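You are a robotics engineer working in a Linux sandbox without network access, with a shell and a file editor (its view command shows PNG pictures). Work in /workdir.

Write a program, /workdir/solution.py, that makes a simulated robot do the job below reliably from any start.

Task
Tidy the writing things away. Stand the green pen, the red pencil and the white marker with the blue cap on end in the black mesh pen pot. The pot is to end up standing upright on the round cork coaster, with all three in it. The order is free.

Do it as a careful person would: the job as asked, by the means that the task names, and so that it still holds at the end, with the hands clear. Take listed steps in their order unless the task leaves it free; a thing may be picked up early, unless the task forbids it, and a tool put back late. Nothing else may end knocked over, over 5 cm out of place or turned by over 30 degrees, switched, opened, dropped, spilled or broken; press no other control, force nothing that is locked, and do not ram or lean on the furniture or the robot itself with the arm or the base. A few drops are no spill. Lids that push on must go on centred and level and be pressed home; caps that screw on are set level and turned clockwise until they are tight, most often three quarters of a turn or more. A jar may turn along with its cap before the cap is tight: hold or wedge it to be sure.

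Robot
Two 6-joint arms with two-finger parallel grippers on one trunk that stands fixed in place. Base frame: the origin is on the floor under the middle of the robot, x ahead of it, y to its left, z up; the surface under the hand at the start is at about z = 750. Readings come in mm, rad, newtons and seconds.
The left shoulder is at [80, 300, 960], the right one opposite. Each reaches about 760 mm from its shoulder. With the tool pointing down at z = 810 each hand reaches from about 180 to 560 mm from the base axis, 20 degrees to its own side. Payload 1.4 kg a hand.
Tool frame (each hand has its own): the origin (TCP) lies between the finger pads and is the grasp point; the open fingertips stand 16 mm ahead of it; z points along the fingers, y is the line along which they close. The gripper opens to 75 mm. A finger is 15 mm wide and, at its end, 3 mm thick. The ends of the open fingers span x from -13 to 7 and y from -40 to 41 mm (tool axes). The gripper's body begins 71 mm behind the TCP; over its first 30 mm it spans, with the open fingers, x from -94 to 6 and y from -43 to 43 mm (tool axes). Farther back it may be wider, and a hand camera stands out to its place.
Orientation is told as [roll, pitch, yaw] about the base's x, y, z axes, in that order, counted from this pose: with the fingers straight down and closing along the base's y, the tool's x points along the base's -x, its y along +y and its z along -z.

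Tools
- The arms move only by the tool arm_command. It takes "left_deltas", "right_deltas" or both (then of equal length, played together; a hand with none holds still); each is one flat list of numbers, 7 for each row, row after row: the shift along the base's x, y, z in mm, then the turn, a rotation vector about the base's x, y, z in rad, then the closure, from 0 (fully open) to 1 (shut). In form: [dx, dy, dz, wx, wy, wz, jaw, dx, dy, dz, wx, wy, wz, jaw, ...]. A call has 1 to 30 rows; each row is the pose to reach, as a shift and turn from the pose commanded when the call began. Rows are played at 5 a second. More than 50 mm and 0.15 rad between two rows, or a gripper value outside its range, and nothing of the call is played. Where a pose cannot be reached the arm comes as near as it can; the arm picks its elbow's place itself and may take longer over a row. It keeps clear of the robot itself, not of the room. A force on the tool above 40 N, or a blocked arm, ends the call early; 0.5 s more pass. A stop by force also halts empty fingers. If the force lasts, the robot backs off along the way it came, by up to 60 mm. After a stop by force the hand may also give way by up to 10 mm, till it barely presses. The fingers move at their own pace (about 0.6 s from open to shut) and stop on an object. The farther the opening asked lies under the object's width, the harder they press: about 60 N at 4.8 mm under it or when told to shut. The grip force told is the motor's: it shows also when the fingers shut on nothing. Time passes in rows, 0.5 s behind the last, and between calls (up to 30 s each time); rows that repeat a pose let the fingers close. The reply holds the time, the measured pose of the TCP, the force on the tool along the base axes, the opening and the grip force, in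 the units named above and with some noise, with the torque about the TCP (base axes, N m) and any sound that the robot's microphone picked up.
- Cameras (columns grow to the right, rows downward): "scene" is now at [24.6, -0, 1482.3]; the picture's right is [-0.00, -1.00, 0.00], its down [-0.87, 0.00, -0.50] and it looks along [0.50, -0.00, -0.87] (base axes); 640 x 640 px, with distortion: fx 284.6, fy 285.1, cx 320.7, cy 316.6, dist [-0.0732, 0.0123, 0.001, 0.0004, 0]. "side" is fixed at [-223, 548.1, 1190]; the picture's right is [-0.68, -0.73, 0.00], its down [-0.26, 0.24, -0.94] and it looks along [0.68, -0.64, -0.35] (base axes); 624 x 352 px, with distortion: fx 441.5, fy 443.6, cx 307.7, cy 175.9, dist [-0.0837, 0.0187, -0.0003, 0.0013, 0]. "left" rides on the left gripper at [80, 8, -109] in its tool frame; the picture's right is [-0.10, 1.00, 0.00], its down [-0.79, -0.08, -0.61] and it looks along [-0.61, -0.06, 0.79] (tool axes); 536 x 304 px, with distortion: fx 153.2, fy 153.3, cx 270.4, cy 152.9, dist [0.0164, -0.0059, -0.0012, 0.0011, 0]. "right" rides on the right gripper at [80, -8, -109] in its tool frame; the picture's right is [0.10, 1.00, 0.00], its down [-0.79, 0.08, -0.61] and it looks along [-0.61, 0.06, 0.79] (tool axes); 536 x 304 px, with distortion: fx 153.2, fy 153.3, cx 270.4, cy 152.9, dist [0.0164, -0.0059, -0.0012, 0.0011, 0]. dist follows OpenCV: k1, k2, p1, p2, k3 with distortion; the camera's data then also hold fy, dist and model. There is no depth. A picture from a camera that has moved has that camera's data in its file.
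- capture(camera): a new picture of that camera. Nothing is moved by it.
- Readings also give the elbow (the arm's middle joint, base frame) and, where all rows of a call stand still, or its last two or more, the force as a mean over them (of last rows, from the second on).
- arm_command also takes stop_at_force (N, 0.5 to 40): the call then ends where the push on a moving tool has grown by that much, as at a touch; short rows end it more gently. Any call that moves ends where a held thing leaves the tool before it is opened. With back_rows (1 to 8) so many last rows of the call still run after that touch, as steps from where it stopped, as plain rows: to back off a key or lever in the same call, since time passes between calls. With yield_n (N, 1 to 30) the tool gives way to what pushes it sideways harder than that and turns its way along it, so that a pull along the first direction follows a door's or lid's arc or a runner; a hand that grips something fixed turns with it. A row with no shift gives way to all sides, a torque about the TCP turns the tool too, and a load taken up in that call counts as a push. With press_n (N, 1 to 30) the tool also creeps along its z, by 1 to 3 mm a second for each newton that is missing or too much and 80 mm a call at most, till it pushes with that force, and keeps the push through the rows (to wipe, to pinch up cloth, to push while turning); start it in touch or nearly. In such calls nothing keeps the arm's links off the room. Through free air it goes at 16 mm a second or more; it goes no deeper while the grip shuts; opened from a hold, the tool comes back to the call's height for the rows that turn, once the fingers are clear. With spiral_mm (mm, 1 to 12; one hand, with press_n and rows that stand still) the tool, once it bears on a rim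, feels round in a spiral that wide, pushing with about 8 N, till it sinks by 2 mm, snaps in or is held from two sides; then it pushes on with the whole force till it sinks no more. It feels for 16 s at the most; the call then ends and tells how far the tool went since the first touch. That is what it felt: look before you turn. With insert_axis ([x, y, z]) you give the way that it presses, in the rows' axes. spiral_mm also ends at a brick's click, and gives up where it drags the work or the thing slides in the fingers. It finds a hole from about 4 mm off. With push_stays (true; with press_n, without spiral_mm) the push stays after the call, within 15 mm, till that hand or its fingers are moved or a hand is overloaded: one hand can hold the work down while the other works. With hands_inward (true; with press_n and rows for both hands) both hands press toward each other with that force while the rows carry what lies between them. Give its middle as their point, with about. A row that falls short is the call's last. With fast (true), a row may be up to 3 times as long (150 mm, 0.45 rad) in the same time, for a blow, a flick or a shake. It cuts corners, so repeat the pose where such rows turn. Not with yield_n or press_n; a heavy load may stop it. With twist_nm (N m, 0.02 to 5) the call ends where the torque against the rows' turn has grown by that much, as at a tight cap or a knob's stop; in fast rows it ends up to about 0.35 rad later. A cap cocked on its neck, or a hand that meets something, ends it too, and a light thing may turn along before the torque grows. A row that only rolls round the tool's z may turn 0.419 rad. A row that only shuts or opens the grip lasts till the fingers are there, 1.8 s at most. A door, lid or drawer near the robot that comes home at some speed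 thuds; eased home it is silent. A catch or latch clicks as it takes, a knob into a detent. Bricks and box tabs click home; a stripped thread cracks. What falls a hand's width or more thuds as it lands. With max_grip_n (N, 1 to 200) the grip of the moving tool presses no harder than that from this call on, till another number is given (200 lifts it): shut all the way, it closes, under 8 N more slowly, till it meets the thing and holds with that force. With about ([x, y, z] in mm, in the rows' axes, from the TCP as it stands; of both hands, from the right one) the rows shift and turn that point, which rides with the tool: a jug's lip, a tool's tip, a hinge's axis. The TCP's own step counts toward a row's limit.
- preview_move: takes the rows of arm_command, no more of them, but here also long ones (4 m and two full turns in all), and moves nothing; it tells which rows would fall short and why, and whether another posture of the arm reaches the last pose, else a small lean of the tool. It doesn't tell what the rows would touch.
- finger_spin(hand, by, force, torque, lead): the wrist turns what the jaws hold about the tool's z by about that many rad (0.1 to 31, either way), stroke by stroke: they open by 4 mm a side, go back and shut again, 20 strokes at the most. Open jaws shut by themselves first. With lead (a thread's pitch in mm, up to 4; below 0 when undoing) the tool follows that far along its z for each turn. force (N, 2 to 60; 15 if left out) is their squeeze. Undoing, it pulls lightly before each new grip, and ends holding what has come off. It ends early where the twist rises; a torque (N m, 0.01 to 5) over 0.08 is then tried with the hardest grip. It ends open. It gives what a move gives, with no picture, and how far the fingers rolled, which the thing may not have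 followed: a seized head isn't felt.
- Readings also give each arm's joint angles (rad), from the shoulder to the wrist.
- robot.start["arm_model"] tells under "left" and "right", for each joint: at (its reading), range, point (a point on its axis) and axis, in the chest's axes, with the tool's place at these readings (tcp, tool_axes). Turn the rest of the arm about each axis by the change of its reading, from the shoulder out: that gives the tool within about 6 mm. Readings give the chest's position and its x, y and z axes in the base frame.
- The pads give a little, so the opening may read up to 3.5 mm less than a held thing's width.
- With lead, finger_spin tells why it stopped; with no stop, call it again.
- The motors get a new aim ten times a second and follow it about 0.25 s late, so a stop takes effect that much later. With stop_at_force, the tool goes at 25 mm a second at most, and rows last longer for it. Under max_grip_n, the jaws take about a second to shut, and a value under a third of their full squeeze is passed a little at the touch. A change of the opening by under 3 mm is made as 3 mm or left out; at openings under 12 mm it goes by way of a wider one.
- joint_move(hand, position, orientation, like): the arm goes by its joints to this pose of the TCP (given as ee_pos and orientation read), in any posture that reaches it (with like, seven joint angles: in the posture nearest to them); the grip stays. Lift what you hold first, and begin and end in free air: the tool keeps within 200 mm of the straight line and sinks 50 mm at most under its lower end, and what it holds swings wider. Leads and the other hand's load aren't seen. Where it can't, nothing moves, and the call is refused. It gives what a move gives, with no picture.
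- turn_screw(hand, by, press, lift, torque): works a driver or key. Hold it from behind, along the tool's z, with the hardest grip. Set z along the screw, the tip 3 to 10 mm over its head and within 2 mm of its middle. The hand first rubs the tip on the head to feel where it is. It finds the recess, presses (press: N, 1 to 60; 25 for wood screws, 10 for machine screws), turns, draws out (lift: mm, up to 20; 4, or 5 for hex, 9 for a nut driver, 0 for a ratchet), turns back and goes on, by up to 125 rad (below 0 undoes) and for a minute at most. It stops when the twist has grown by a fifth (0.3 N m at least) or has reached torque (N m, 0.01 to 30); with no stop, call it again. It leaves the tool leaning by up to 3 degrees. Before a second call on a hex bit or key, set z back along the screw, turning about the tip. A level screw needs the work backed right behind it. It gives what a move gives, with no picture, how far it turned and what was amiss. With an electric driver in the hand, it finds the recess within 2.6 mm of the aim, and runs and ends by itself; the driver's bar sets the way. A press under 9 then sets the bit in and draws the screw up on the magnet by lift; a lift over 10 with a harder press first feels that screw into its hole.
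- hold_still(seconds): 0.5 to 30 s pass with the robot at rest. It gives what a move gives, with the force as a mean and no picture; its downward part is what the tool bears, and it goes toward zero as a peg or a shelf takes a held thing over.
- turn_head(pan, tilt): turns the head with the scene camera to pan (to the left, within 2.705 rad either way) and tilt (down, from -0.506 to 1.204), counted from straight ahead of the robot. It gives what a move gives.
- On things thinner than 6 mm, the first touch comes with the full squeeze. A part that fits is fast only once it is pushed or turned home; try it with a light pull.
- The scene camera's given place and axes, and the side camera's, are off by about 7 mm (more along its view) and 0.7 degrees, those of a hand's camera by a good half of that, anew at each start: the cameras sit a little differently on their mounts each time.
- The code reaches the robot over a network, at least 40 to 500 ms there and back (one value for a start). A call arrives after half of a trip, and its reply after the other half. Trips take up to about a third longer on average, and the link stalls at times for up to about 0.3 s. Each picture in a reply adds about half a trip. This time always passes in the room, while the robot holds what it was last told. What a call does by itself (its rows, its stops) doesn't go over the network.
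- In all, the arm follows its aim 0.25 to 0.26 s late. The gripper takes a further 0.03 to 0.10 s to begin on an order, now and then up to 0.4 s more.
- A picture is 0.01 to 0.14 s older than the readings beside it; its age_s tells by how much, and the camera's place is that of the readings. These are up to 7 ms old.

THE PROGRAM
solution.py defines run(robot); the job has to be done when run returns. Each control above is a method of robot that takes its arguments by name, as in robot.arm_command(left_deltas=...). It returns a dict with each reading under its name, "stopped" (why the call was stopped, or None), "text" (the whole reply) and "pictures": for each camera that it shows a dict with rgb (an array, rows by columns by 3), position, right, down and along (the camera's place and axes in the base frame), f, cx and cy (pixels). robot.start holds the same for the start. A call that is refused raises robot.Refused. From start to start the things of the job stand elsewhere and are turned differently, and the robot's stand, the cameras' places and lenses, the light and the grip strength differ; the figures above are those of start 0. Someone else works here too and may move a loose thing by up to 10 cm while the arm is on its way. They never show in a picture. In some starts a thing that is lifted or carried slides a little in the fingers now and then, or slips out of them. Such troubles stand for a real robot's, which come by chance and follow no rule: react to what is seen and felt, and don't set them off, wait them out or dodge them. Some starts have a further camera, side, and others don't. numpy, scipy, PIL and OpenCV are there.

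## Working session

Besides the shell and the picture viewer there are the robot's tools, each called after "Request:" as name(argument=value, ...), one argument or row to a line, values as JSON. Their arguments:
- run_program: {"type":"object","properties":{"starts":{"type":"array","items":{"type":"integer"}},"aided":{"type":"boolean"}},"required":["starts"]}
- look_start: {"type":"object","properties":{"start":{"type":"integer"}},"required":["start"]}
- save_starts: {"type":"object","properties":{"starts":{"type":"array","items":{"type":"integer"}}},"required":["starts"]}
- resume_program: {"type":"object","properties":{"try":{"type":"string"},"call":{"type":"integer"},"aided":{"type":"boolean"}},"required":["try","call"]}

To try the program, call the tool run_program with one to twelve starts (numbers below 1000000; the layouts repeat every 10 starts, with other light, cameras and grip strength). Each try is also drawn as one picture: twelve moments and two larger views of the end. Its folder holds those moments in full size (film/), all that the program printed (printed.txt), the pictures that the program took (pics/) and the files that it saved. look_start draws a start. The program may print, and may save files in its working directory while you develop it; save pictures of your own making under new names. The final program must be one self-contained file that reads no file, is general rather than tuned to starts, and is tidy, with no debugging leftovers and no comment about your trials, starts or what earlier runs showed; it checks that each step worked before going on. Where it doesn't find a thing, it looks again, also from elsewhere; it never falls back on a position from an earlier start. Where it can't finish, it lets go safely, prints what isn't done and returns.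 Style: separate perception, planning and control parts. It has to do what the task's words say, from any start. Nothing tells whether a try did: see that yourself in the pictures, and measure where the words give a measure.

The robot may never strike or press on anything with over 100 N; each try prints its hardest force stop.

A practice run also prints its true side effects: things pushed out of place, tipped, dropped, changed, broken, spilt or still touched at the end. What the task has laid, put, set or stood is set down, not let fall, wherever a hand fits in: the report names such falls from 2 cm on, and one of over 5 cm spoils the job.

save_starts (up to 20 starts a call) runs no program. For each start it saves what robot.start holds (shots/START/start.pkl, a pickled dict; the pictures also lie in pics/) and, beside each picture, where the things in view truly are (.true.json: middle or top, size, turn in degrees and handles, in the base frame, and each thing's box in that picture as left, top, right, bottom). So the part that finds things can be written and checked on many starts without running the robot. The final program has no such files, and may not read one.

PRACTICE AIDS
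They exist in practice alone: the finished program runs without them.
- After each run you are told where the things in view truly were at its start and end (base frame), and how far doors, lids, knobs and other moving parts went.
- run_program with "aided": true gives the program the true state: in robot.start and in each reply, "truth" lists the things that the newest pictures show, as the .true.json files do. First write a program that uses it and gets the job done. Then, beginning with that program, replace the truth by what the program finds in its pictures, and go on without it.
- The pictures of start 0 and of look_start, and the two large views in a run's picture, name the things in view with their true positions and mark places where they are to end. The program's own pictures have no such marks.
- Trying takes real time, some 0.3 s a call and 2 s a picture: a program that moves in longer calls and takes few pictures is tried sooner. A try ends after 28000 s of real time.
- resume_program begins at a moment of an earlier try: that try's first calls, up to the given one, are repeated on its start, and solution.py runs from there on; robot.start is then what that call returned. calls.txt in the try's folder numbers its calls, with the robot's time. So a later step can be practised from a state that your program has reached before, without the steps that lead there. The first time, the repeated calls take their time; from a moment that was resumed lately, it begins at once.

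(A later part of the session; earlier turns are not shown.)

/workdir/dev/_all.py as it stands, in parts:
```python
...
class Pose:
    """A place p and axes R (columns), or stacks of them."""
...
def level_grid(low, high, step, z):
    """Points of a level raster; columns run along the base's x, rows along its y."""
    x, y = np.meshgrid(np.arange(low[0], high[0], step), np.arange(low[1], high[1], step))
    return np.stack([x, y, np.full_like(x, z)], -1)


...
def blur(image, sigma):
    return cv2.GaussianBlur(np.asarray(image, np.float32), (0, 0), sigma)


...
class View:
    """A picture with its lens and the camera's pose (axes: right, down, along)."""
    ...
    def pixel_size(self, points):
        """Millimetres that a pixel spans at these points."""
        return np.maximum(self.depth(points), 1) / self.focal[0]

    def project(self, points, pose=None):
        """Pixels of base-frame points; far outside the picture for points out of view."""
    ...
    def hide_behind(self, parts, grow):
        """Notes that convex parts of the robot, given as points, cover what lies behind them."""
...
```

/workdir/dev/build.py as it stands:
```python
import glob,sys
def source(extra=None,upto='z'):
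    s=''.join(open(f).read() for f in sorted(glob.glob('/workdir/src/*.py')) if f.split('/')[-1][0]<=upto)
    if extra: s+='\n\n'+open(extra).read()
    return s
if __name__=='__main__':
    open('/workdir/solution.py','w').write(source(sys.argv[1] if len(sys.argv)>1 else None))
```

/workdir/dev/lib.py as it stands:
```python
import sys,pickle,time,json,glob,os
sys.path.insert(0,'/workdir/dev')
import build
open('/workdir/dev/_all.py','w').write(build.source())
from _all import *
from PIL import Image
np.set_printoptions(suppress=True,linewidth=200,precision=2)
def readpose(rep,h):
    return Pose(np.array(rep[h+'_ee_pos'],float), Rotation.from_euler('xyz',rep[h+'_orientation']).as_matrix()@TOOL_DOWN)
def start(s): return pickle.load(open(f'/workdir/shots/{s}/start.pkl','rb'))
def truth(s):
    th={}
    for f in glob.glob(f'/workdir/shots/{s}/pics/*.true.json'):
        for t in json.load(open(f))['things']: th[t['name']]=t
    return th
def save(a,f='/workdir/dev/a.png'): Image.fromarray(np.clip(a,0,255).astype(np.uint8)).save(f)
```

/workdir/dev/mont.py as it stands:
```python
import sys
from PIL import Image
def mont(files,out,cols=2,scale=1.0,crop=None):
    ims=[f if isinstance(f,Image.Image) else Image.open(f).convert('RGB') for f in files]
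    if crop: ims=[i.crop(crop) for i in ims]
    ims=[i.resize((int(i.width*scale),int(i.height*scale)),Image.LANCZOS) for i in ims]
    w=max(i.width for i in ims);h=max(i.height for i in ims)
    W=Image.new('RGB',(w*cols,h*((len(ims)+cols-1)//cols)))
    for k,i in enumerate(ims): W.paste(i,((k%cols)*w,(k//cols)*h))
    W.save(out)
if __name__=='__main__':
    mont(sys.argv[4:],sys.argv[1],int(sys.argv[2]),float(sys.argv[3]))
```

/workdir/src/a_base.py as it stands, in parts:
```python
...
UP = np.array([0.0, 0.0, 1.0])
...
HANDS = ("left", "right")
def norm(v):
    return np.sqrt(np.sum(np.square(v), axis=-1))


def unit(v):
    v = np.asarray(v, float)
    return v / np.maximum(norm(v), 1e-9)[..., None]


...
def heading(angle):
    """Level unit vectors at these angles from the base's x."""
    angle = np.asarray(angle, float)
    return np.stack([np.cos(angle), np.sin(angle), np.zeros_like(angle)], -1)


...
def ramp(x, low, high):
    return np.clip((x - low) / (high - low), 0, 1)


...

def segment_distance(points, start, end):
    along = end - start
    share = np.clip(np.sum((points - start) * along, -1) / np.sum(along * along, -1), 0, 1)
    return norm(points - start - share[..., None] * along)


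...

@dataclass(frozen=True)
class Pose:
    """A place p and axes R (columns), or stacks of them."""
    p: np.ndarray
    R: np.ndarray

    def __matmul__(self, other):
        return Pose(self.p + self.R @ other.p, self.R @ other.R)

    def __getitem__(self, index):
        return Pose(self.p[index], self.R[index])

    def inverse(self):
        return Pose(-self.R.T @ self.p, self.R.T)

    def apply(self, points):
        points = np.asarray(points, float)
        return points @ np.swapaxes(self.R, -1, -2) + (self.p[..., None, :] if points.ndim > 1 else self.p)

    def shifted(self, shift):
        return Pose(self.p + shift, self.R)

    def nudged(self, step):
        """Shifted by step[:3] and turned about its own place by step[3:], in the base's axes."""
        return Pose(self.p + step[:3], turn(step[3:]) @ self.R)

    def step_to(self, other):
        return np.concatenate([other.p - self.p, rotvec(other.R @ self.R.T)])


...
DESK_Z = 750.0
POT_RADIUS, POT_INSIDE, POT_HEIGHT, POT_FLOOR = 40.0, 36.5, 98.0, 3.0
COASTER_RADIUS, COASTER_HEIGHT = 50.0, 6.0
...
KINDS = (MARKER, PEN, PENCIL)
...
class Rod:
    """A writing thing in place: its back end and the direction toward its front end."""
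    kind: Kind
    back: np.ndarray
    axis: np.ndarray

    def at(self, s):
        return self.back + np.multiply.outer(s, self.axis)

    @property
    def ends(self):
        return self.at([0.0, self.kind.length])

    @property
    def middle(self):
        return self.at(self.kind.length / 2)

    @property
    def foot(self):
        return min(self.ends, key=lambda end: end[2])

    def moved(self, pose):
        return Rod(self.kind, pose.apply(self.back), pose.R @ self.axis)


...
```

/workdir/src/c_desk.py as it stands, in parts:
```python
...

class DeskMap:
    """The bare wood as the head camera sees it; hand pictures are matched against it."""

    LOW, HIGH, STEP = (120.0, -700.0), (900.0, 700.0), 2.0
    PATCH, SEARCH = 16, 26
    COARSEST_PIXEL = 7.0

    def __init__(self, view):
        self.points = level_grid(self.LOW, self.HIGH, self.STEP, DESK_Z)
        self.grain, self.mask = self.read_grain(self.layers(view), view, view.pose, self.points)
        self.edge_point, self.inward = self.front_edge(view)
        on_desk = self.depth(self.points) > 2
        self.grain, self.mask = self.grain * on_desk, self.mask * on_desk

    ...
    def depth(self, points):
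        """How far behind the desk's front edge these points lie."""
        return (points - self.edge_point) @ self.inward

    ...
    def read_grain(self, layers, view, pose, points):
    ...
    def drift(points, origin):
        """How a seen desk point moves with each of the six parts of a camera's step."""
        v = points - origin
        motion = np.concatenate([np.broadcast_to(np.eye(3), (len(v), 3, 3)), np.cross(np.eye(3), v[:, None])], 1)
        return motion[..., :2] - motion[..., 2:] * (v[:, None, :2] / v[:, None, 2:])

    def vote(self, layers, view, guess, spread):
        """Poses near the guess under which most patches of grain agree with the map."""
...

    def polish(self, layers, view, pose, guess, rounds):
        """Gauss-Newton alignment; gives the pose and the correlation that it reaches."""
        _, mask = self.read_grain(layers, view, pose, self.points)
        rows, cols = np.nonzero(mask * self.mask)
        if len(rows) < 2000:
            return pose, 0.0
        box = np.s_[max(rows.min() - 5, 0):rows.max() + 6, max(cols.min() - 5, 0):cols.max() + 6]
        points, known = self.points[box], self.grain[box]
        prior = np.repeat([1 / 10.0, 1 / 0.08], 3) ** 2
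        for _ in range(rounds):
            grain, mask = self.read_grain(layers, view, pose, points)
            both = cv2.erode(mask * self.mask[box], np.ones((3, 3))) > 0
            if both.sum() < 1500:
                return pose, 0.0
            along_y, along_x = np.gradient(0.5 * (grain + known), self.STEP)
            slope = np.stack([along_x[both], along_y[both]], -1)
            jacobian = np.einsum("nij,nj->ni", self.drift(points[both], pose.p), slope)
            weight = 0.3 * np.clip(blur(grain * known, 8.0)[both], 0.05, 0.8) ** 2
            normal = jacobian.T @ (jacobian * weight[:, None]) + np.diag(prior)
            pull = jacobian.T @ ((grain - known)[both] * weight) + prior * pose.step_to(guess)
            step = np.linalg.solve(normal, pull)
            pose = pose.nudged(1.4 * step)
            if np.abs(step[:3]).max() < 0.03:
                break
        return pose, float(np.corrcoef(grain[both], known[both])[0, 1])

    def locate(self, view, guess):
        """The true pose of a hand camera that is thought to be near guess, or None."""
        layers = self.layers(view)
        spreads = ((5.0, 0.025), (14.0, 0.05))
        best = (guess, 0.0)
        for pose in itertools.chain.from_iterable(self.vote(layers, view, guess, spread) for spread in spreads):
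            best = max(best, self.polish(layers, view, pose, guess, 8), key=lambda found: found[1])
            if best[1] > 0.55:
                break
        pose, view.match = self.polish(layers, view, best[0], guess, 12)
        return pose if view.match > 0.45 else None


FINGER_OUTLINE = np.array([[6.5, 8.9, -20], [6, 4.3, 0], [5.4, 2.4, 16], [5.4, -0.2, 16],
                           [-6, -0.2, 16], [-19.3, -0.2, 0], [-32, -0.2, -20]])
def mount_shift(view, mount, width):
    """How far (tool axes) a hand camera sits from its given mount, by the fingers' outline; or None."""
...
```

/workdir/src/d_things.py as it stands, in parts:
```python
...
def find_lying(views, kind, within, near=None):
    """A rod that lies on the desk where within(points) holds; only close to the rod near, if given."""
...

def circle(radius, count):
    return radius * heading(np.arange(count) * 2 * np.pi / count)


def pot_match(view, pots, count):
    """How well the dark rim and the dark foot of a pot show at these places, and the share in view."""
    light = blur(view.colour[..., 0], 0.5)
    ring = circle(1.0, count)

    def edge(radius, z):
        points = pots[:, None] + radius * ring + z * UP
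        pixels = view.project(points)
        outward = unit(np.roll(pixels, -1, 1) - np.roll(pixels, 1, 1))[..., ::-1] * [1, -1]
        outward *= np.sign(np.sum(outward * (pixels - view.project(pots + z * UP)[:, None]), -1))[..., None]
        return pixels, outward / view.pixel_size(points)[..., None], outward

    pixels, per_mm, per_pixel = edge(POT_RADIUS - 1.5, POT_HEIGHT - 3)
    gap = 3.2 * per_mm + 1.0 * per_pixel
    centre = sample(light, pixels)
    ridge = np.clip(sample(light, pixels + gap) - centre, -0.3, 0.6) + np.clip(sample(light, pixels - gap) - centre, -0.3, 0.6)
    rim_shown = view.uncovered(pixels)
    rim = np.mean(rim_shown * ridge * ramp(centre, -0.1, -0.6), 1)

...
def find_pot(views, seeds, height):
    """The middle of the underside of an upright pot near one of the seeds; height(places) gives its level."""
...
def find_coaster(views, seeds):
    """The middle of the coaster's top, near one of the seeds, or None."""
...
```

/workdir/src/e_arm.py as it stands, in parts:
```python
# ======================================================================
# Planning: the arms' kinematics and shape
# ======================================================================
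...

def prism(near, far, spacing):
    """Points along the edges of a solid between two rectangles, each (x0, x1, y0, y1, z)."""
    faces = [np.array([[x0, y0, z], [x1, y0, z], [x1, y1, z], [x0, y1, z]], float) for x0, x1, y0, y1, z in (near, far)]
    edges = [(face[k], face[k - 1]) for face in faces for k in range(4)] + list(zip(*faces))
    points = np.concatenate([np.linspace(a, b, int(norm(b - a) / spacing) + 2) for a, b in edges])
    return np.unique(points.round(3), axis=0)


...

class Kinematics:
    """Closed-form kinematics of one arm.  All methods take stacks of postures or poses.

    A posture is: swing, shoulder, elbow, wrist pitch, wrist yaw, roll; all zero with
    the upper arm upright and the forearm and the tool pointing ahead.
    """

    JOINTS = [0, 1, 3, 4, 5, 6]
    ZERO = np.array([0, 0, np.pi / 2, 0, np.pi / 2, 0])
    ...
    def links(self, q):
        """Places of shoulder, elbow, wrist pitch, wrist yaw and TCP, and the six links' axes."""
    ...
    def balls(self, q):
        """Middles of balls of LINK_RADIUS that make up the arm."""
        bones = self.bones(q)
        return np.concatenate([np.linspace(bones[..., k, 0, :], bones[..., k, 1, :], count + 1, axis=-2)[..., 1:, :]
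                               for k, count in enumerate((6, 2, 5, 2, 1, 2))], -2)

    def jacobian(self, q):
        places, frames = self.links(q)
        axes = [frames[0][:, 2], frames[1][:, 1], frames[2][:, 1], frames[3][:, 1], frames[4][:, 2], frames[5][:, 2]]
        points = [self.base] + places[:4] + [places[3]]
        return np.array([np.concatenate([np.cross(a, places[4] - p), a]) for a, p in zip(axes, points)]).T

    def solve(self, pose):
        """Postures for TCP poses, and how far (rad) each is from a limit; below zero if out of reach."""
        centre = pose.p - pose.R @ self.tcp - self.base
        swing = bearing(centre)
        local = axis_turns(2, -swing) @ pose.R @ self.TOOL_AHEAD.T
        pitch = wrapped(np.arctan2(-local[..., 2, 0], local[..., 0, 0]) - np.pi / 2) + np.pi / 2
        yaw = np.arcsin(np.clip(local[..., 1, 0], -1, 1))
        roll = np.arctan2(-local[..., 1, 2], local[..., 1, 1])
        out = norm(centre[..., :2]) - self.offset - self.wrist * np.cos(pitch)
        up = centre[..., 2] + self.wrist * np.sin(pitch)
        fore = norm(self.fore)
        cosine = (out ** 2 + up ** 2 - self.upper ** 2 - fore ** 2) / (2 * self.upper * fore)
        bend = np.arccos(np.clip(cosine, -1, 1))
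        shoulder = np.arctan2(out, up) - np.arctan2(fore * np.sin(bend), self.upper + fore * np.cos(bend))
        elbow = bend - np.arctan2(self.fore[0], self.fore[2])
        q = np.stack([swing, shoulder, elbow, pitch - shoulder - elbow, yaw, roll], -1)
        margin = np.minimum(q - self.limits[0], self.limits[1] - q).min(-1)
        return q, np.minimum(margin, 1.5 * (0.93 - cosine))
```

```bash
cd /workdir; git init -q . 2>/dev/null; printf 'runs\nshots\n*.png\npics\nstart0\n__pycache__\n' > .gitignore; git add -A >/dev/null 2>&1; git commit -qm "perception" 2>&1 | tail -1
git mv src/e_arm.py src/a_model.py 2>/dev/null || mv src/e_arm.py src/a_model.py
python3 - <<'E'
s=open('src/a_model.py').read()
s=s.replace("# Planning: the arms' kinematics and shape","# The robot's shape and kinematics")
a=s.index("def prism(");b=s.index("class Kinematics")
s=s[:a]+'''BODY = (((-94, 7, -45, 45, -60), (-94, 7, -45, 45, -88)), ((-72, -16, -28, 28, -88), (-72, -16, -28, 28, -195)))
CAMERA = (((73, 102, -20, 20, -102), (73, 102, -20, 20, -132)), ((-16, 75, -12, 12, -114), (-16, 75, -12, 12, -124)))
FINGERTIP = np.array([[-6.0, 0, 16], [5.5, 0, 16]])
OPEN = 75.0


def finger(width):
    """The finger on the +y side as prisms between two rectangles, each (x0, x1, y0, y1, z)."""
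    y = width / 2
    tip, waist, root = (-6, 5.5, y, y + 2.6, 16), (-38, 7, y, y + 9, -20), (-94, 7, y, y + 25, -60)
    return (tip, waist), (waist, root)


def prism_points(prism, spacing):
    faces = [np.array([[x0, y0, z], [x1, y0, z], [x1, y1, z], [x0, y1, z]], float) for x0, x1, y0, y1, z in prism]
    edges = [(face[k], face[k - 1]) for face in faces for k in range(4)] + list(zip(*faces))
    points = np.concatenate([np.linspace(a, b, int(norm(b - a) / spacing) + 2) for a, b in edges])
    return np.unique(points.round(3), axis=0)


@lru_cache(None)
def hand_parts(width, spacing=12, camera=True):
    """The hand's convex parts, as points along their edges in the tool frame."""
    fingers = [prism_points(prism, spacing) * [1, side, 1] for prism in finger(width) for side in (1, -1)]
    return fingers + [prism_points(prism, spacing) for prism in BODY + CAMERA * camera]


@lru_cache(None)
def hand_corners(width):
    return np.unique(np.concatenate(hand_parts(width, 1000)), axis=0)


def hand_distance(points, width):
    """How far points of the tool frame lie from the hand's surface; below zero inside it."""
    x, y, z = points[..., 0], np.abs(points[..., 1]), points[..., 2]
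    nearest = np.inf
    for front, back in np.array(finger(width) + BODY + CAMERA, np.float32):
        slope = (back - front)[:4] / (front[4] - back[4])
        behind = np.clip(front[4] - z, 0, front[4] - back[4])
        low_x, high_x, low_y, high_y = ((front[k] + slope[k] * behind - value) / np.hypot(1, slope[k])
                                        for k, value in enumerate((x, x, y, y)))
        out = np.maximum(low_x, -high_x), np.maximum(low_y, -high_y), np.maximum(z - front[4], back[4] - z)
        outside = np.sqrt(sum(np.maximum(part, 0) ** 2 for part in out))
        nearest = np.minimum(nearest, outside + np.minimum(np.maximum.reduce(out), 0))
    return nearest


def hand_spheres(width):
    """A coarse cover of the hand."""
    y = width / 2
    half = np.array([[-2, y + 2, 6, 12], [-14, y + 4, -14, 22], [-20, y + 10, -45, 28], [-65, y + 10, -50, 28],
                     [-20, 22, -75, 33], [-68, 22, -75, 33]])
    return np.concatenate([half, half * [1, -1, 1, 1], [[87, 0, -117, 28], [45, 0, -119, 18]]])


'''+s[b:]
a=s.index("    def jacobian");b=s.index("    def solve")
s=s[:a]+'''    def spheres(self, q, width):
        """Arm and hand in one posture as spheres."""
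        return np.concatenate([spheres(self.balls(q), self.LINK_RADIUS), carried(self.pose(q), hand_spheres(width))])

    def jacobian(self, q, point):
        """How a point that rides with the tool shifts, and the tool turns, with each joint."""
        places, frames = self.links(q)
        axes = np.stack([frame[..., k] for frame, k in zip(frames, (2, 1, 1, 1, 2, 2))], -2)
        pivots = np.stack([np.broadcast_to(self.base, places[0].shape), *places[:4], places[3]], -2)
        arms = (places[4] + frames[5] @ point)[..., None, :] - pivots
        return np.swapaxes(np.concatenate([np.cross(axes, arms), axes], -1), -1, -2)

'''+s[b:]
open('src/a_model.py','w').write(s)

s=open('src/a_base.py').read()
s=s.replace('''def segment_distance(''','''def circle(radius, count):
    return radius * heading(np.arange(count) * 2 * np.pi / count)


def frame(first, toward):
    """Right-handed axes (columns): the first as given, the second as near to toward as it can be."""
    first, toward = np.broadcast_arrays(first, toward)
    third = unit(np.cross(first, toward))
    return np.stack([first, np.cross(third, first), third], -1)


def spheres(centres, radius):
    """Rows of x, y, z and radius."""
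    centres = np.reshape(centres, (-1, 3))
    return np.column_stack([centres, np.full(len(centres), radius)])


def carried(pose, balls):
    return np.column_stack([pose.apply(balls[:, :3]), balls[:, 3]])


def segment_distance(''')
s=s.replace('''    @property
    def foot(self):
        return min(self.ends, key=lambda end: end[2])

''','''    @property
    def spheres(self):
        radius = self.kind.radius
        return spheres(self.at(np.linspace(radius / 2, self.kind.length - radius / 2, 20)), radius)

''')
a=s.index("@dataclass\nclass Scene")
s=s[:a]+'''def pot_spheres(pot):
    levels = np.array([POT_HEIGHT - 2, 80, 60, 35, 2])
    return spheres(pot + circle(POT_RADIUS - 2, 28) + levels[:, None, None] * UP, 2.5)


@dataclass
class Scene:
    """What is known of the desk.  The pot is given by the middle of its underside, the coaster by that of its top."""
    pot: np.ndarray = None
    coaster: np.ndarray = None
    lying: dict = field(default_factory=dict)
    potted: dict = field(default_factory=dict)

    def off_centre(self):
        return norm(self.pot[:2] - self.coaster[:2])

    def ground(self, places):
        """The level at which the pot would stand at these places."""
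        if self.coaster is None:
            return np.full(np.shape(places)[:-1], DESK_Z)
        return DESK_Z + COASTER_HEIGHT * ramp(norm(places[..., :2] - self.coaster[:2]), 92, 48)

    def filled_pot(self):
        return np.concatenate([pot_spheres(self.pot)] + [rod.spheres for rod in self.potted.values()])

    def obstacles(self, without=()):
        """The things as spheres, but for the rods or the "pot" named."""
        parts = [np.empty((0, 4))] + [rod.spheres for kind, rod in self.lying.items() if kind not in without]
        if self.coaster is not None:
            parts.append(spheres(self.coaster - 3 * UP + np.r_[circle(47, 28), circle(25, 8)], 3))
        if self.pot is not None and "pot" not in without:
            parts.append(self.filled_pot())
        return np.concatenate(parts)
'''
open('src/a_base.py','w').write(s)

s=open('src/d_things.py').read()
s=s.replace('''def circle(radius, count):
    return radius * heading(np.arange(count) * 2 * np.pi / count)


''','')
open('src/d_things.py','w').write(s)

s=open('src/c_desk.py').read()
s=s.replace('''class DeskMap:''','''@dataclass(frozen=True)
class Fix:
    """A hand camera's pose from a match, and how the match depends on a step of the head camera.

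    The pose would step by follows @ step; the misfit would grow by step' stiffness step - 2 pull' step.
    """
    pose: Pose
    match: float = 0.0
    follows: np.ndarray = None
    stiffness: np.ndarray = None
    pull: np.ndarray = None


class DeskMap:''')
s=s.replace('''        self.points = level_grid(self.LOW, self.HIGH, self.STEP, DESK_Z)
''','''        self.eye, self.points = view.pose.p, level_grid(self.LOW, self.HIGH, self.STEP, DESK_Z)
''')
a=s.index("    def polish");b=s.index("FINGER_OUTLINE =")
s=s[:a]+'''    def polish(self, layers, view, pose, guess, rounds):
        """Gauss-Newton alignment of the picture's grain with the map's."""
        _, mask = self.read_grain(layers, view, pose, self.points)
        rows, cols = np.nonzero(mask * self.mask)
        if len(rows) < 2000:
            return Fix(pose)
        box = np.s_[max(rows.min() - 5, 0):rows.max() + 6, max(cols.min() - 5, 0):cols.max() + 6]
        points, known = self.points[box], self.grain[box]
        prior = np.repeat([1 / 10.0, 1 / 0.08], 3) ** 2
        for _ in range(rounds):
            grain, mask = self.read_grain(layers, view, pose, points)
            both = cv2.erode(mask * self.mask[box], np.ones((3, 3))) > 0
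            if both.sum() < 1500:
                return Fix(pose)
            along_y, along_x = np.gradient(0.5 * (grain + known), self.STEP)
            weight = 0.55 * np.clip(blur(grain * known, 8.0)[both], 0.05, 0.8)
            slope = np.stack([along_x[both], along_y[both]], -1) * weight[:, None]
            misfit = (grain - known)[both] * weight
            by_hand = np.einsum("nij,nj->ni", self.drift(points[both], pose.p), slope)
            normal = by_hand.T @ by_hand + np.diag(prior)
            step = np.linalg.solve(normal, by_hand.T @ misfit + prior * pose.step_to(guess))
            pose = pose.nudged(1.4 * step)
            if np.abs(step[:3]).max() < 0.03:
                break
        by_head = np.einsum("nij,nj->ni", self.drift(points[both], self.eye), slope)
        follows = np.linalg.solve(by_hand.T @ by_hand, by_hand.T @ by_head)
        left = by_head - by_hand @ follows
        return Fix(pose, float(np.corrcoef(grain[both], known[both])[0, 1]), follows, left.T @ left, -left.T @ misfit)

    def locate(self, view, guess):
        """The fix of a hand camera that is thought to be near guess, or None."""
        layers = self.layers(view)
        spreads = ((5.0, 0.025), (14.0, 0.05))
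        best = Fix(guess)
        for pose in itertools.chain.from_iterable(self.vote(layers, view, guess, spread) for spread in spreads):
            best = max(best, self.polish(layers, view, pose, guess, 8), key=lambda fix: fix.match)
            if best.match > 0.55:
                break
        best = self.polish(layers, view, best.pose, guess, 12)
        return best if best.match > 0.45 else None


'''+s[b:]
open('src/c_desk.py','w').write(s)
E
cat > src/e_calib.py <<'E'


# ======================================================================
# Perception: where the hands and the head camera really are
# ======================================================================

class HandModel:
    """Learns from fixes how a hand's true pose differs from the one its motors read.

    The difference is a Gaussian process over the posture: steady joint offsets, offsets
    that wander with the posture, and a little play.
    """

    STEADY = np.array([0.012, 0.015, 0.02, 0.03, 0.03, 0.04])
    WANDER = np.array([0.003, 0.005, 0.006, 0.008, 0.008, 0.008])
    SPAN = np.array([1.0, 0.6, 0.6, 0.8, 0.8, 1.5])
    SHIFT = np.repeat([2.0, 0.004], 3)
    PLAY = np.repeat([0.7, 0.003], 3)

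    def __init__(self, kinematics, given_mount):
        self.kin, self.given_mount = kinematics, given_mount
        self.mount_shifts, self.postures, self.fixes = [], [], []

    @property
    def mount(self):
        return self.given_mount.shifted(np.median(self.mount_shifts, axis=0) if self.mount_shifts else 0)

    def learn(self, posture, fix):
        self.postures.append(posture)
        self.fixes.append(fix)

    def covariance(self, first, second):
        first, second = np.array(first), np.array(second)
        near = np.exp(-0.5 * norm((first[:, None] - second) / self.SPAN) ** 2)[..., None]
        spread = self.STEADY ** 2 + near * self.WANDER ** 2
        a, b = (self.kin.jacobian(q, self.given_mount.p) for q in (first, second))
        joints = np.einsum("nik,nmk,mjk->nimj", a, spread, b) + np.diag(self.SHIFT ** 2)[:, None]
        return joints.reshape(6 * len(first), 6 * len(second))

    def evidence(self):
        """The camera's errors seen so far, and their covariance."""
        mount = self.mount
        errors = [(self.kin.pose(q) @ mount).step_to(fix.pose) for q, fix in zip(self.postures, self.fixes)]
        play = np.diag(np.tile(self.PLAY ** 2, len(errors)))
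        return np.concatenate(errors), self.covariance(self.postures, self.postures) + play

    def camera(self, posture):
        """The camera's true pose at these readings."""
        read = self.kin.pose(posture) @ self.mount
        if not self.fixes:
            return read
        errors, covariance = self.evidence()
        return read.nudged(self.covariance([posture], self.postures) @ np.linalg.solve(covariance, errors))

    def tool(self, posture):
        return self.camera(posture) @ self.mount.inverse()


def head_correction(models, head_pose, so_far):
    """The step of the head camera that best squares its picture with the hands' pictures and readings."""
    spread = head_pose.R @ np.diag([4.0, 4.0, 8.0]) ** 2 @ head_pose.R.T
    normal = np.linalg.inv(np.block([[spread, np.zeros((3, 3))], [np.zeros((3, 3)), 0.008 ** 2 * np.eye(3)]]))
    pull = -normal @ so_far
    for model in models:
        if model.fixes:
            errors, covariance = model.evidence()
            follows = np.concatenate([fix.follows for fix in model.fixes])
            weighed = np.linalg.solve(covariance, follows).T
            normal += weighed @ follows + sum(fix.stiffness for fix in model.fixes)
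            pull += sum(fix.pull for fix in model.fixes) - weighed @ errors
    step = np.linalg.solve(normal, pull)
    for model in models:
        model.fixes = [replace(fix, pose=fix.pose.nudged(fix.follows @ step), pull=fix.pull - fix.stiffness @ step)
                       for fix in model.fixes]
    return step
E
cat > dev/t13.py <<'E'
from lib import *
NAMES={'marker':'marker pen','pen':'pen','pencil':'pencil'}
out=[]
for s in map(int,sys.argv[1:]) if len(sys.argv)>1 else range(20):
    st=start(s);th=truth(s);sv=View(st['pictures']['scene']);p0=sv.pose
    K={h:Kinematics(st['arm_model'][h],st['chest position']) for h in HANDS}
    for h in HANDS: sv.hide_behind([readpose(st,h).apply(p) for p in hand_parts(75)],12)
    V={h:View(st['pictures'][h]) for h in HANDS};M={h:HandModel(K[h],readpose(st,h).inverse()@V[h].pose) for h in HANDS}
    for h in HANDS:
        sh=mount_shift(V[h],M[h].given_mount,75)
        if sh is not None: M[h].mount_shifts.append(sh)
        V[h].hide_behind([(V[h].pose@M[h].mount.inverse()).apply(p) for p in hand_parts(75,camera=False)],2)
    o='';tot=np.zeros(6);row=[]
    for it in range(3):
        dm=DeskMap(sv)
        for h in HANDS:
            M[h].fixes=[];M[h].postures=[]
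            f=dm.locate(V[h],V[h].pose);V[h].pose=f.pose;M[h].learn(K[h].solve(readpose(st,h))[0],f);o+=' %.2f'%f.match
        if it!=1:
            views=[sv,*V.values()]
            pot=find_pot(views,np.array(th['pen pot']['centre'])+level_grid((-30,-30),(30,30),3.,0).reshape(-1,3),lambda p:np.full(len(p),750.))
            co=find_coaster(views,np.array(th['coaster']['centre'])+level_grid((-30,-30),(30,30),3.,0).reshape(-1,3))
            within=lambda P:(dm.depth(P)>-60)&(dm.depth(P)<420)&(np.abs(P[...,1])<520)
            R={k.name:find_lying(views,k,within) for k in KINDS}
            A=np.array([pot[:2],co[:2]]+[r.rod.middle[:2] for r in R.values()]);B=np.array([th[n]['centre'][:2] for n in ['pen pot','coaster']+[NAMES[k] for k in R]])
            a=A-A.mean(0);b=B-B.mean(0);z=np.linalg.lstsq((a[:,0]+1j*a[:,1])[:,None],b[:,0]+1j*b[:,1],rcond=None)[0][0]
            res=np.abs((a[:,0]+1j*a[:,1])*z-(b[:,0]+1j*b[:,1]));o+=' sc %.3f res %s off %s|'%(abs(z),res.round(1),(A-B).mean(0).round(0));row+=[abs(z)-1,np.sqrt(np.mean(res**2))]
        if it<2:
            c=head_correction(M.values(),sv.pose,tot);tot+=c;sv.pose=p0.nudged(tot)
            for h in HANDS: V[h].pose=M[h].fixes[0].pose
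    print(s,o,(tot*[1,1,1,1000,1000,1000]).round(0),np.abs(c[:3]).max().round(1));out.append(row)
print(np.sqrt(np.mean(np.square(out),0))*[100,1,100,1])
E
cd dev; python3 t13.py
```

```text
bash: line 43: git: command not found
0  0.83 0.86 sc 1.003 res [2.  1.1 1.  1.6 2.7] off [  3. -21.]| 0.83 0.86 0.83 0.86 sc 1.013 res [1.6 1.5 0.3 1.5 1.2] off [-4.  1.]| [ 4.  8. -6. 11.  6. 18.] 0.6
1  0.85 0.85 sc 0.980 res [1.1 0.2 0.7 1.  0.1] off [ 3. -7.]| 0.87 0.86 0.87 0.86 sc 1.002 res [1.2 0.9 1.6 1.1 1.1] off [-12.  -3.]| [ 8.  5. -3.  2. 24. -6.] 1.7
2  0.80 0.81 sc 1.003 res [2.3 1.1 1.6 1.5 0.6] off [-17.  10.]| 0.80 0.81 0.79 0.81 sc 1.007 res [1.6 1.2 1.2 1.5 0.5] off [-4.  0.]| [12. -2. -2. -8. -3. -5.] 1.0
3  0.87 0.79 sc 1.010 res [0.7 0.5 1.4 1.7 1. ] off [-23.   3.]| 0.87 0.80 0.87 0.80 sc 1.001 res [1.6 1.5 1.3 1.6 1.3] off [-10.  -3.]| [  5.   0.   5. -10.  -5.   2.] 0.4
4  0.86 0.77 sc 0.985 res [5.1 3.1 1.7 3.5 1.2] off [9. 3.]| 0.86 0.78 0.86 0.79 sc 0.997 res [4.4 2.5 1.6 3.  1. ] off [-5. -0.]| [-3. -0. -6. -8.  7.  8.] 0.8
5  0.81 0.85 sc 0.991 res [5.9 1.4 1.6 3.7 0.8] off [ 6. -1.]| 0.83 0.85 0.84 0.85 sc 0.998 res [6.  0.8 2.2 3.5 0.5] off [-2.  8.]| [ 3. -3. -1. 17. 11. -1.] 1.7
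6  0.78 0.81 sc 1.001 res [3.  1.4 0.7 3.3 1.3] off [-0. -3.]| 0.78 0.80 0.79 0.81 sc 1.004 res [3.4 1.3 0.9 3.5 1. ] off [-3.  2.]| [ 3. -0.  1.  4.  5.  7.] 0.2
7  0.83 0.82 sc 1.003 res [1.5 0.7 2.3 3.3 0.3] off [-10.  16.]| 0.83 0.83 0.83 0.83 sc 1.002 res [1.3 0.6 1.7 3.1 0.4] off [1. 4.]| [  6.  -4.  -1. -14.  -7.  10.] 1.0
8  0.88 0.84 sc 0.996 res [1.2 0.4 1.5 1.7 0.3] off [ 5. 13.]| 0.88 0.87 0.88 0.87 sc 1.001 res [0.7 1.9 1.4 2.3 1.7] off [-4. -4.]| [  9.  -0.   8. -14.  24. -14.] 3.1
9  0.84 0.83 sc 1.005 res [2.1 0.5 2.8 3.3 2. ] off [-5.  2.]| 0.85 0.83 0.84 0.83 sc 1.009 res [2.4 0.5 3.1 3.6 2. ] off [-5.  3.]| [ 9.  0.  2. -6.  9. 13.] 0.8
10  0.87 0.88 sc 0.995 res [1.6 1.1 0.7 1.3 2.5] off [ 5. -2.]| 0.87 0.88 0.87 0.88 sc 1.013 res [0.3 0.8 0.3 1.  1.3] off [-2.  7.]| [ 7.  3. -8.  5. 10.  8.] 0.8
11  0.86 0.83 sc 0.970 res [0.9 0.6 0.6 1.  0.3] off [10.  6.]| 0.86 0.84 0.86 0.84 sc 0.996 res [1.2 0.8 1.3 0.9 0.8] off [-10.  -0.]| [ 3.  1. -7. -5. 20. -5.] 1.6
12  0.82 0.79 sc 1.012 res [2.1 0.4 1.4 1.6 1.1] off [6. 5.]| 0.82 0.78 0.82 0.78 sc 1.013 res [1.7 0.7 0.8 1.3 1.5] off [-2. -0.]| [-2. -0.  1. -2.  7. -7.] 0.5
13  0.87 0.78 sc 1.003 res [2.3 1.8 1.7 2.  1.3] off [8. 4.]| 0.88 0.79 0.88 0.79 sc 1.004 res [2.7 1.  1.8 1.5 1.5] off [-7. -2.]| [ -7.   2.   8. -13.  13.   4.] 1.1
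14  0.82 0.79 sc 0.997 res [4.1 2.6 1.2 2.8 0.7] off [-0. -2.]| 0.82 0.79 0.82 0.79 sc 1.004 res [4.1 2.9 1.2 2.8 0.6] off [-6.  0.]| [ 2.  1. -2. -1.  6.  6.] 0.3
15  0.82 0.85 sc 0.988 res [5.  1.  2.1 3.1 1.2] off [11.  3.]| 0.83 0.86 0.83 0.86 sc 0.998 res [5.3 0.9 1.4 3.7 0.9] off [-2.  5.]| [ 2.  1. -1.  2. 15. -5.] 1.4
16  0.81 0.84 sc 0.988 res [2.  0.9 1.4 2.6 2.5] off [-4.  2.]| 0.81 0.85 0.81 0.85 sc 0.995 res [2.3 0.8 1.2 3.2 2.2] off [-3.  6.]| [ 2. -3. -6.  9. -2.  1.] 0.7
17  0.87 0.86 sc 0.985 res [1.7 1.7 1.8 2.7 0.8] off [6. 6.]| 0.87 0.87 0.87 0.87 sc 0.999 res [1.7 0.9 1.8 2.9 0.5] off [0. 4.]| [10. -2. -4. -5. 15. 11.] 1.0
18  0.87 0.86 sc 0.983 res [1.8 1.3 0.6 1.5 0.2] off [-8. 12.]| 0.87 0.87 0.87 0.87 sc 0.991 res [1.2 1.6 1.4 2.2 1.1] off [-4. -2.]| [ 11.  -1.  -1. -11.   8. -12.] 0.7
19  0.83 0.86 sc 1.006 res [2.9 0.6 3.9 3.6 2.2] off [-11.   9.]| 0.83 0.86 0.83 0.86 sc 1.014 res [2.5 0.6 3.9 4.1 2.1] off [-8.  5.]| [15. -2. -1. -4. 11.  3.] 1.8
[1.18 2.05 0.73 2.05]
```

```bash
cd /workdir/dev; cat > draw.py <<'E'
from lib import *
def crop(view,items,centre,half=110,out=420):
    """items: list of (points, colour); returns zoomed crop round centre"""
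    c=view.project(centre);r=float(np.clip(half/view.pixel_size(centre),25,150));k=out/(2*r)
    M=np.array([[k,0,-(c[0]-r)*k],[0,k,-(c[1]-r)*k]])
    im=cv2.warpAffine(np.clip(view.rgb*1.15,0,255),M,(out,out),flags=cv2.INTER_CUBIC).clip(0,255).astype(np.uint8)
    for P,col in items:
        for p in view.project(np.reshape(P,(-1,3))):
            if p[0]>-1e3: cv2.circle(im,tuple(np.rint((M@[*p,1])*8).astype(int)),10,col,-1,cv2.LINE_AA,3)
    return im
def pot_items(p): return [(p+circle(40,24),(255,255,0)),(p+circle(38.5,24)+96*UP,(0,255,255))]
def rod_items(r,col=(255,0,255)): return [(r.at(sorted({0,r.kind.length}|{b[k] for b in r.kind.bands for k in(1,2)})),col)]
def coaster_items(c): return [(c+circle(50,24),(0,0,255))]
def grid(ims,cols):
    ims=ims+[ims[0]*0]*(-len(ims)%cols)
    return np.vstack([np.hstack(ims[i:i+cols]) for i in range(0,len(ims),cols)])
E
cat > t14.py <<'E'
from draw import *
exec(open('t13.py').read().replace('from lib import *','').replace("    print(s,o,","    ims+=[crop(v,pot_items(pot)+coaster_items(co)+sum([rod_items(r.rod) for r in R.values()],[]),pot+50*UP,90,400) for v in views]+[crop(views[1],rod_items(R['pen'].rod),R['pen'].rod.middle,90,400)];print(th['pen pot'],pot,th['pen']['centre'],R['pen'].rod.middle)\n    print(s,o,").replace('out=[]','out=[];ims=[]'))
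save(grid(ims,4))
E
python3 t14.py 5 4 9
```

```text
{'name': 'pen pot', 'centre': [401.0, 81.0, 799.0], 'size': [80.0, 80.0, 98.0], 'yaw': -15.0, 'tilt': 0, 'foot_top_z': [750.0, 848.0], 'box': [29, 87, 163, 173]} [397.02  94.28 750.  ] [304.0, 140.0, 755.0] [302.77 144.28 755.  ]
5  0.81 0.85 sc 0.991 res [5.9 1.4 1.6 3.7 0.8] off [ 6. -1.]| 0.83 0.85 0.84 0.85 sc 0.998 res [6.  0.8 2.2 3.5 0.5] off [-2.  8.]| [ 3. -3. -1. 17. 11. -1.] 1.7
{'name': 'pen pot', 'centre': [396.0, -29.0, 799.0], 'size': [80.0, 80.0, 98.0], 'yaw': 74.0, 'tilt': 0, 'foot_top_z': [750.0, 848.0], 'box': [-13, 77, 103, 160]} [388.69 -31.51 750.  ] [525.0, 224.0, 755.0] [527.29 224.54 755.  ]
4  0.86 0.77 sc 0.985 res [5.1 3.1 1.7 3.5 1.2] off [9. 3.]| 0.86 0.78 0.86 0.79 sc 0.997 res [4.4 2.5 1.6 3.  1. ] off [-5. -0.]| [-3. -0. -6. -8.  7.  8.] 0.8
{'name': 'pen pot', 'centre': [519.0, 48.0, 799.0], 'size': [80.0, 80.0, 98.0], 'yaw': 6.0, 'tilt': 0, 'foot_top_z': [750.0, 848.0], 'box': [79, 146, 171, 215]} [511.12  51.94 750.  ] [389.0, 300.0, 755.0] [384.13 303.9  755.  ]
9  0.84 0.83 sc 1.005 res [2.1 0.5 2.8 3.3 2. ] off [-5.  2.]| 0.85 0.83 0.84 0.83 sc 1.009 res [2.4 0.5 3.1 3.6 2. ] off [-5.  3.]| [ 9.  0.  2. -6.  9. 13.] 0.8
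[1.07 2.98 0.57 2.88]
```

View /workdir/dev/a.png

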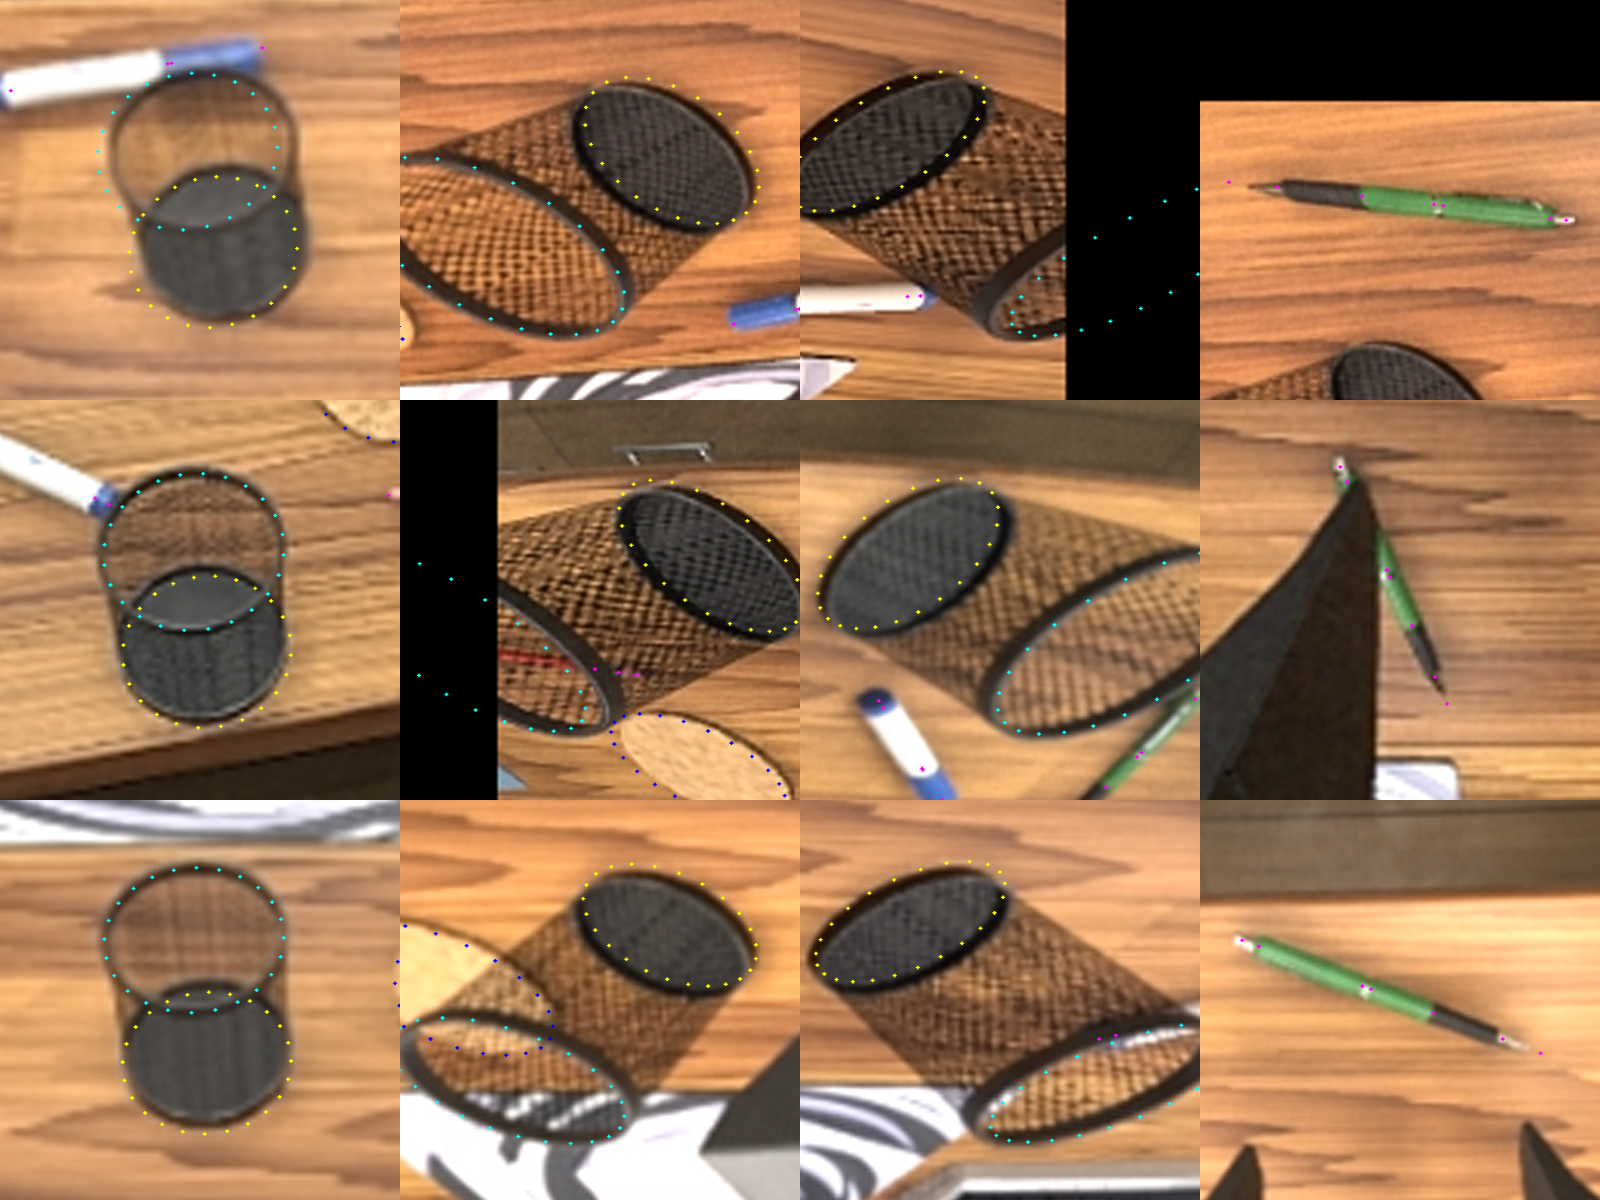

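```bash
cd /workdir/dev; cat > t15.py <<'E'
from draw import *
# cache calibrated views
D=[]
for s in range(20):
    st=start(s);th=truth(s);sv=View(st['pictures']['scene']);p0=sv.pose
    K={h:Kinematics(st['arm_model'][h],st['chest position']) for h in HANDS}
    for h in HANDS: sv.hide_behind([readpose(st,h).apply(p) for p in hand_parts(75)],12)
    V={h:View(st['pictures'][h]) for h in HANDS};M={h:HandModel(K[h],readpose(st,h).inverse()@V[h].pose) for h in HANDS}
    for h in HANDS:
        sh=mount_shift(V[h],M[h].given_mount,75)
        if sh is not None: M[h].mount_shifts.append(sh)
        V[h].hide_behind([(V[h].pose@M[h].mount.inverse()).apply(p) for p in hand_parts(75,camera=False)],2)
    tot=np.zeros(6)
    for it in range(3):
        dm=DeskMap(sv)
        for h in HANDS:
            M[h].fixes=[];M[h].postures=[]
            f=dm.locate(V[h],V[h].pose);V[h].pose=f.pose;M[h].learn(K[h].solve(readpose(st,h))[0],f)
        if it<2:
            tot+=head_correction(M.values(),sv.pose,tot);sv.pose=p0.nudged(tot)
            for h in HANDS: V[h].pose=M[h].fixes[0].pose
    D.append(dict(poses={'scene':(sv.pose.p,sv.pose.R),**{h:(V[h].pose.p,V[h].pose.R) for h in HANDS}},free={'scene':sv.free_depth,**{h:V[h].free_depth for h in HANDS}}))
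pickle.dump(D,open('cal.pkl','wb'))
E
python3 t15.py; cat >> draw.py <<'E'
def calviews(s,D=[]):
    if not D: D+=pickle.load(open('/workdir/dev/cal.pkl','rb'))
    st=start(s);out=[]
    for c in ('scene','left','right'):
        v=View(st['pictures'][c]);v.pose=Pose(*D[s]['poses'][c]);v.free_depth=D[s]['free'][c];out.append(v)
    return out
E
cd ..; python3 - <<'E'
from PIL import Image
import sys;sys.path.insert(0,'dev')
from mont import mont
a=Image.open('shots/7/pics/000_left.png').crop((0,0,150,100));b=Image.open('shots/17/pics/000_left.png').crop((0,0,150,100))
c=Image.open('shots/5/pics/000_left.png').crop((20,80,170,180));d=Image.open('shots/15/pics/000_left.png').crop((20,80,170,180))
mont([a,b,c,d],'dev/a.png',2,5)
E
```

```text
(no output)
```

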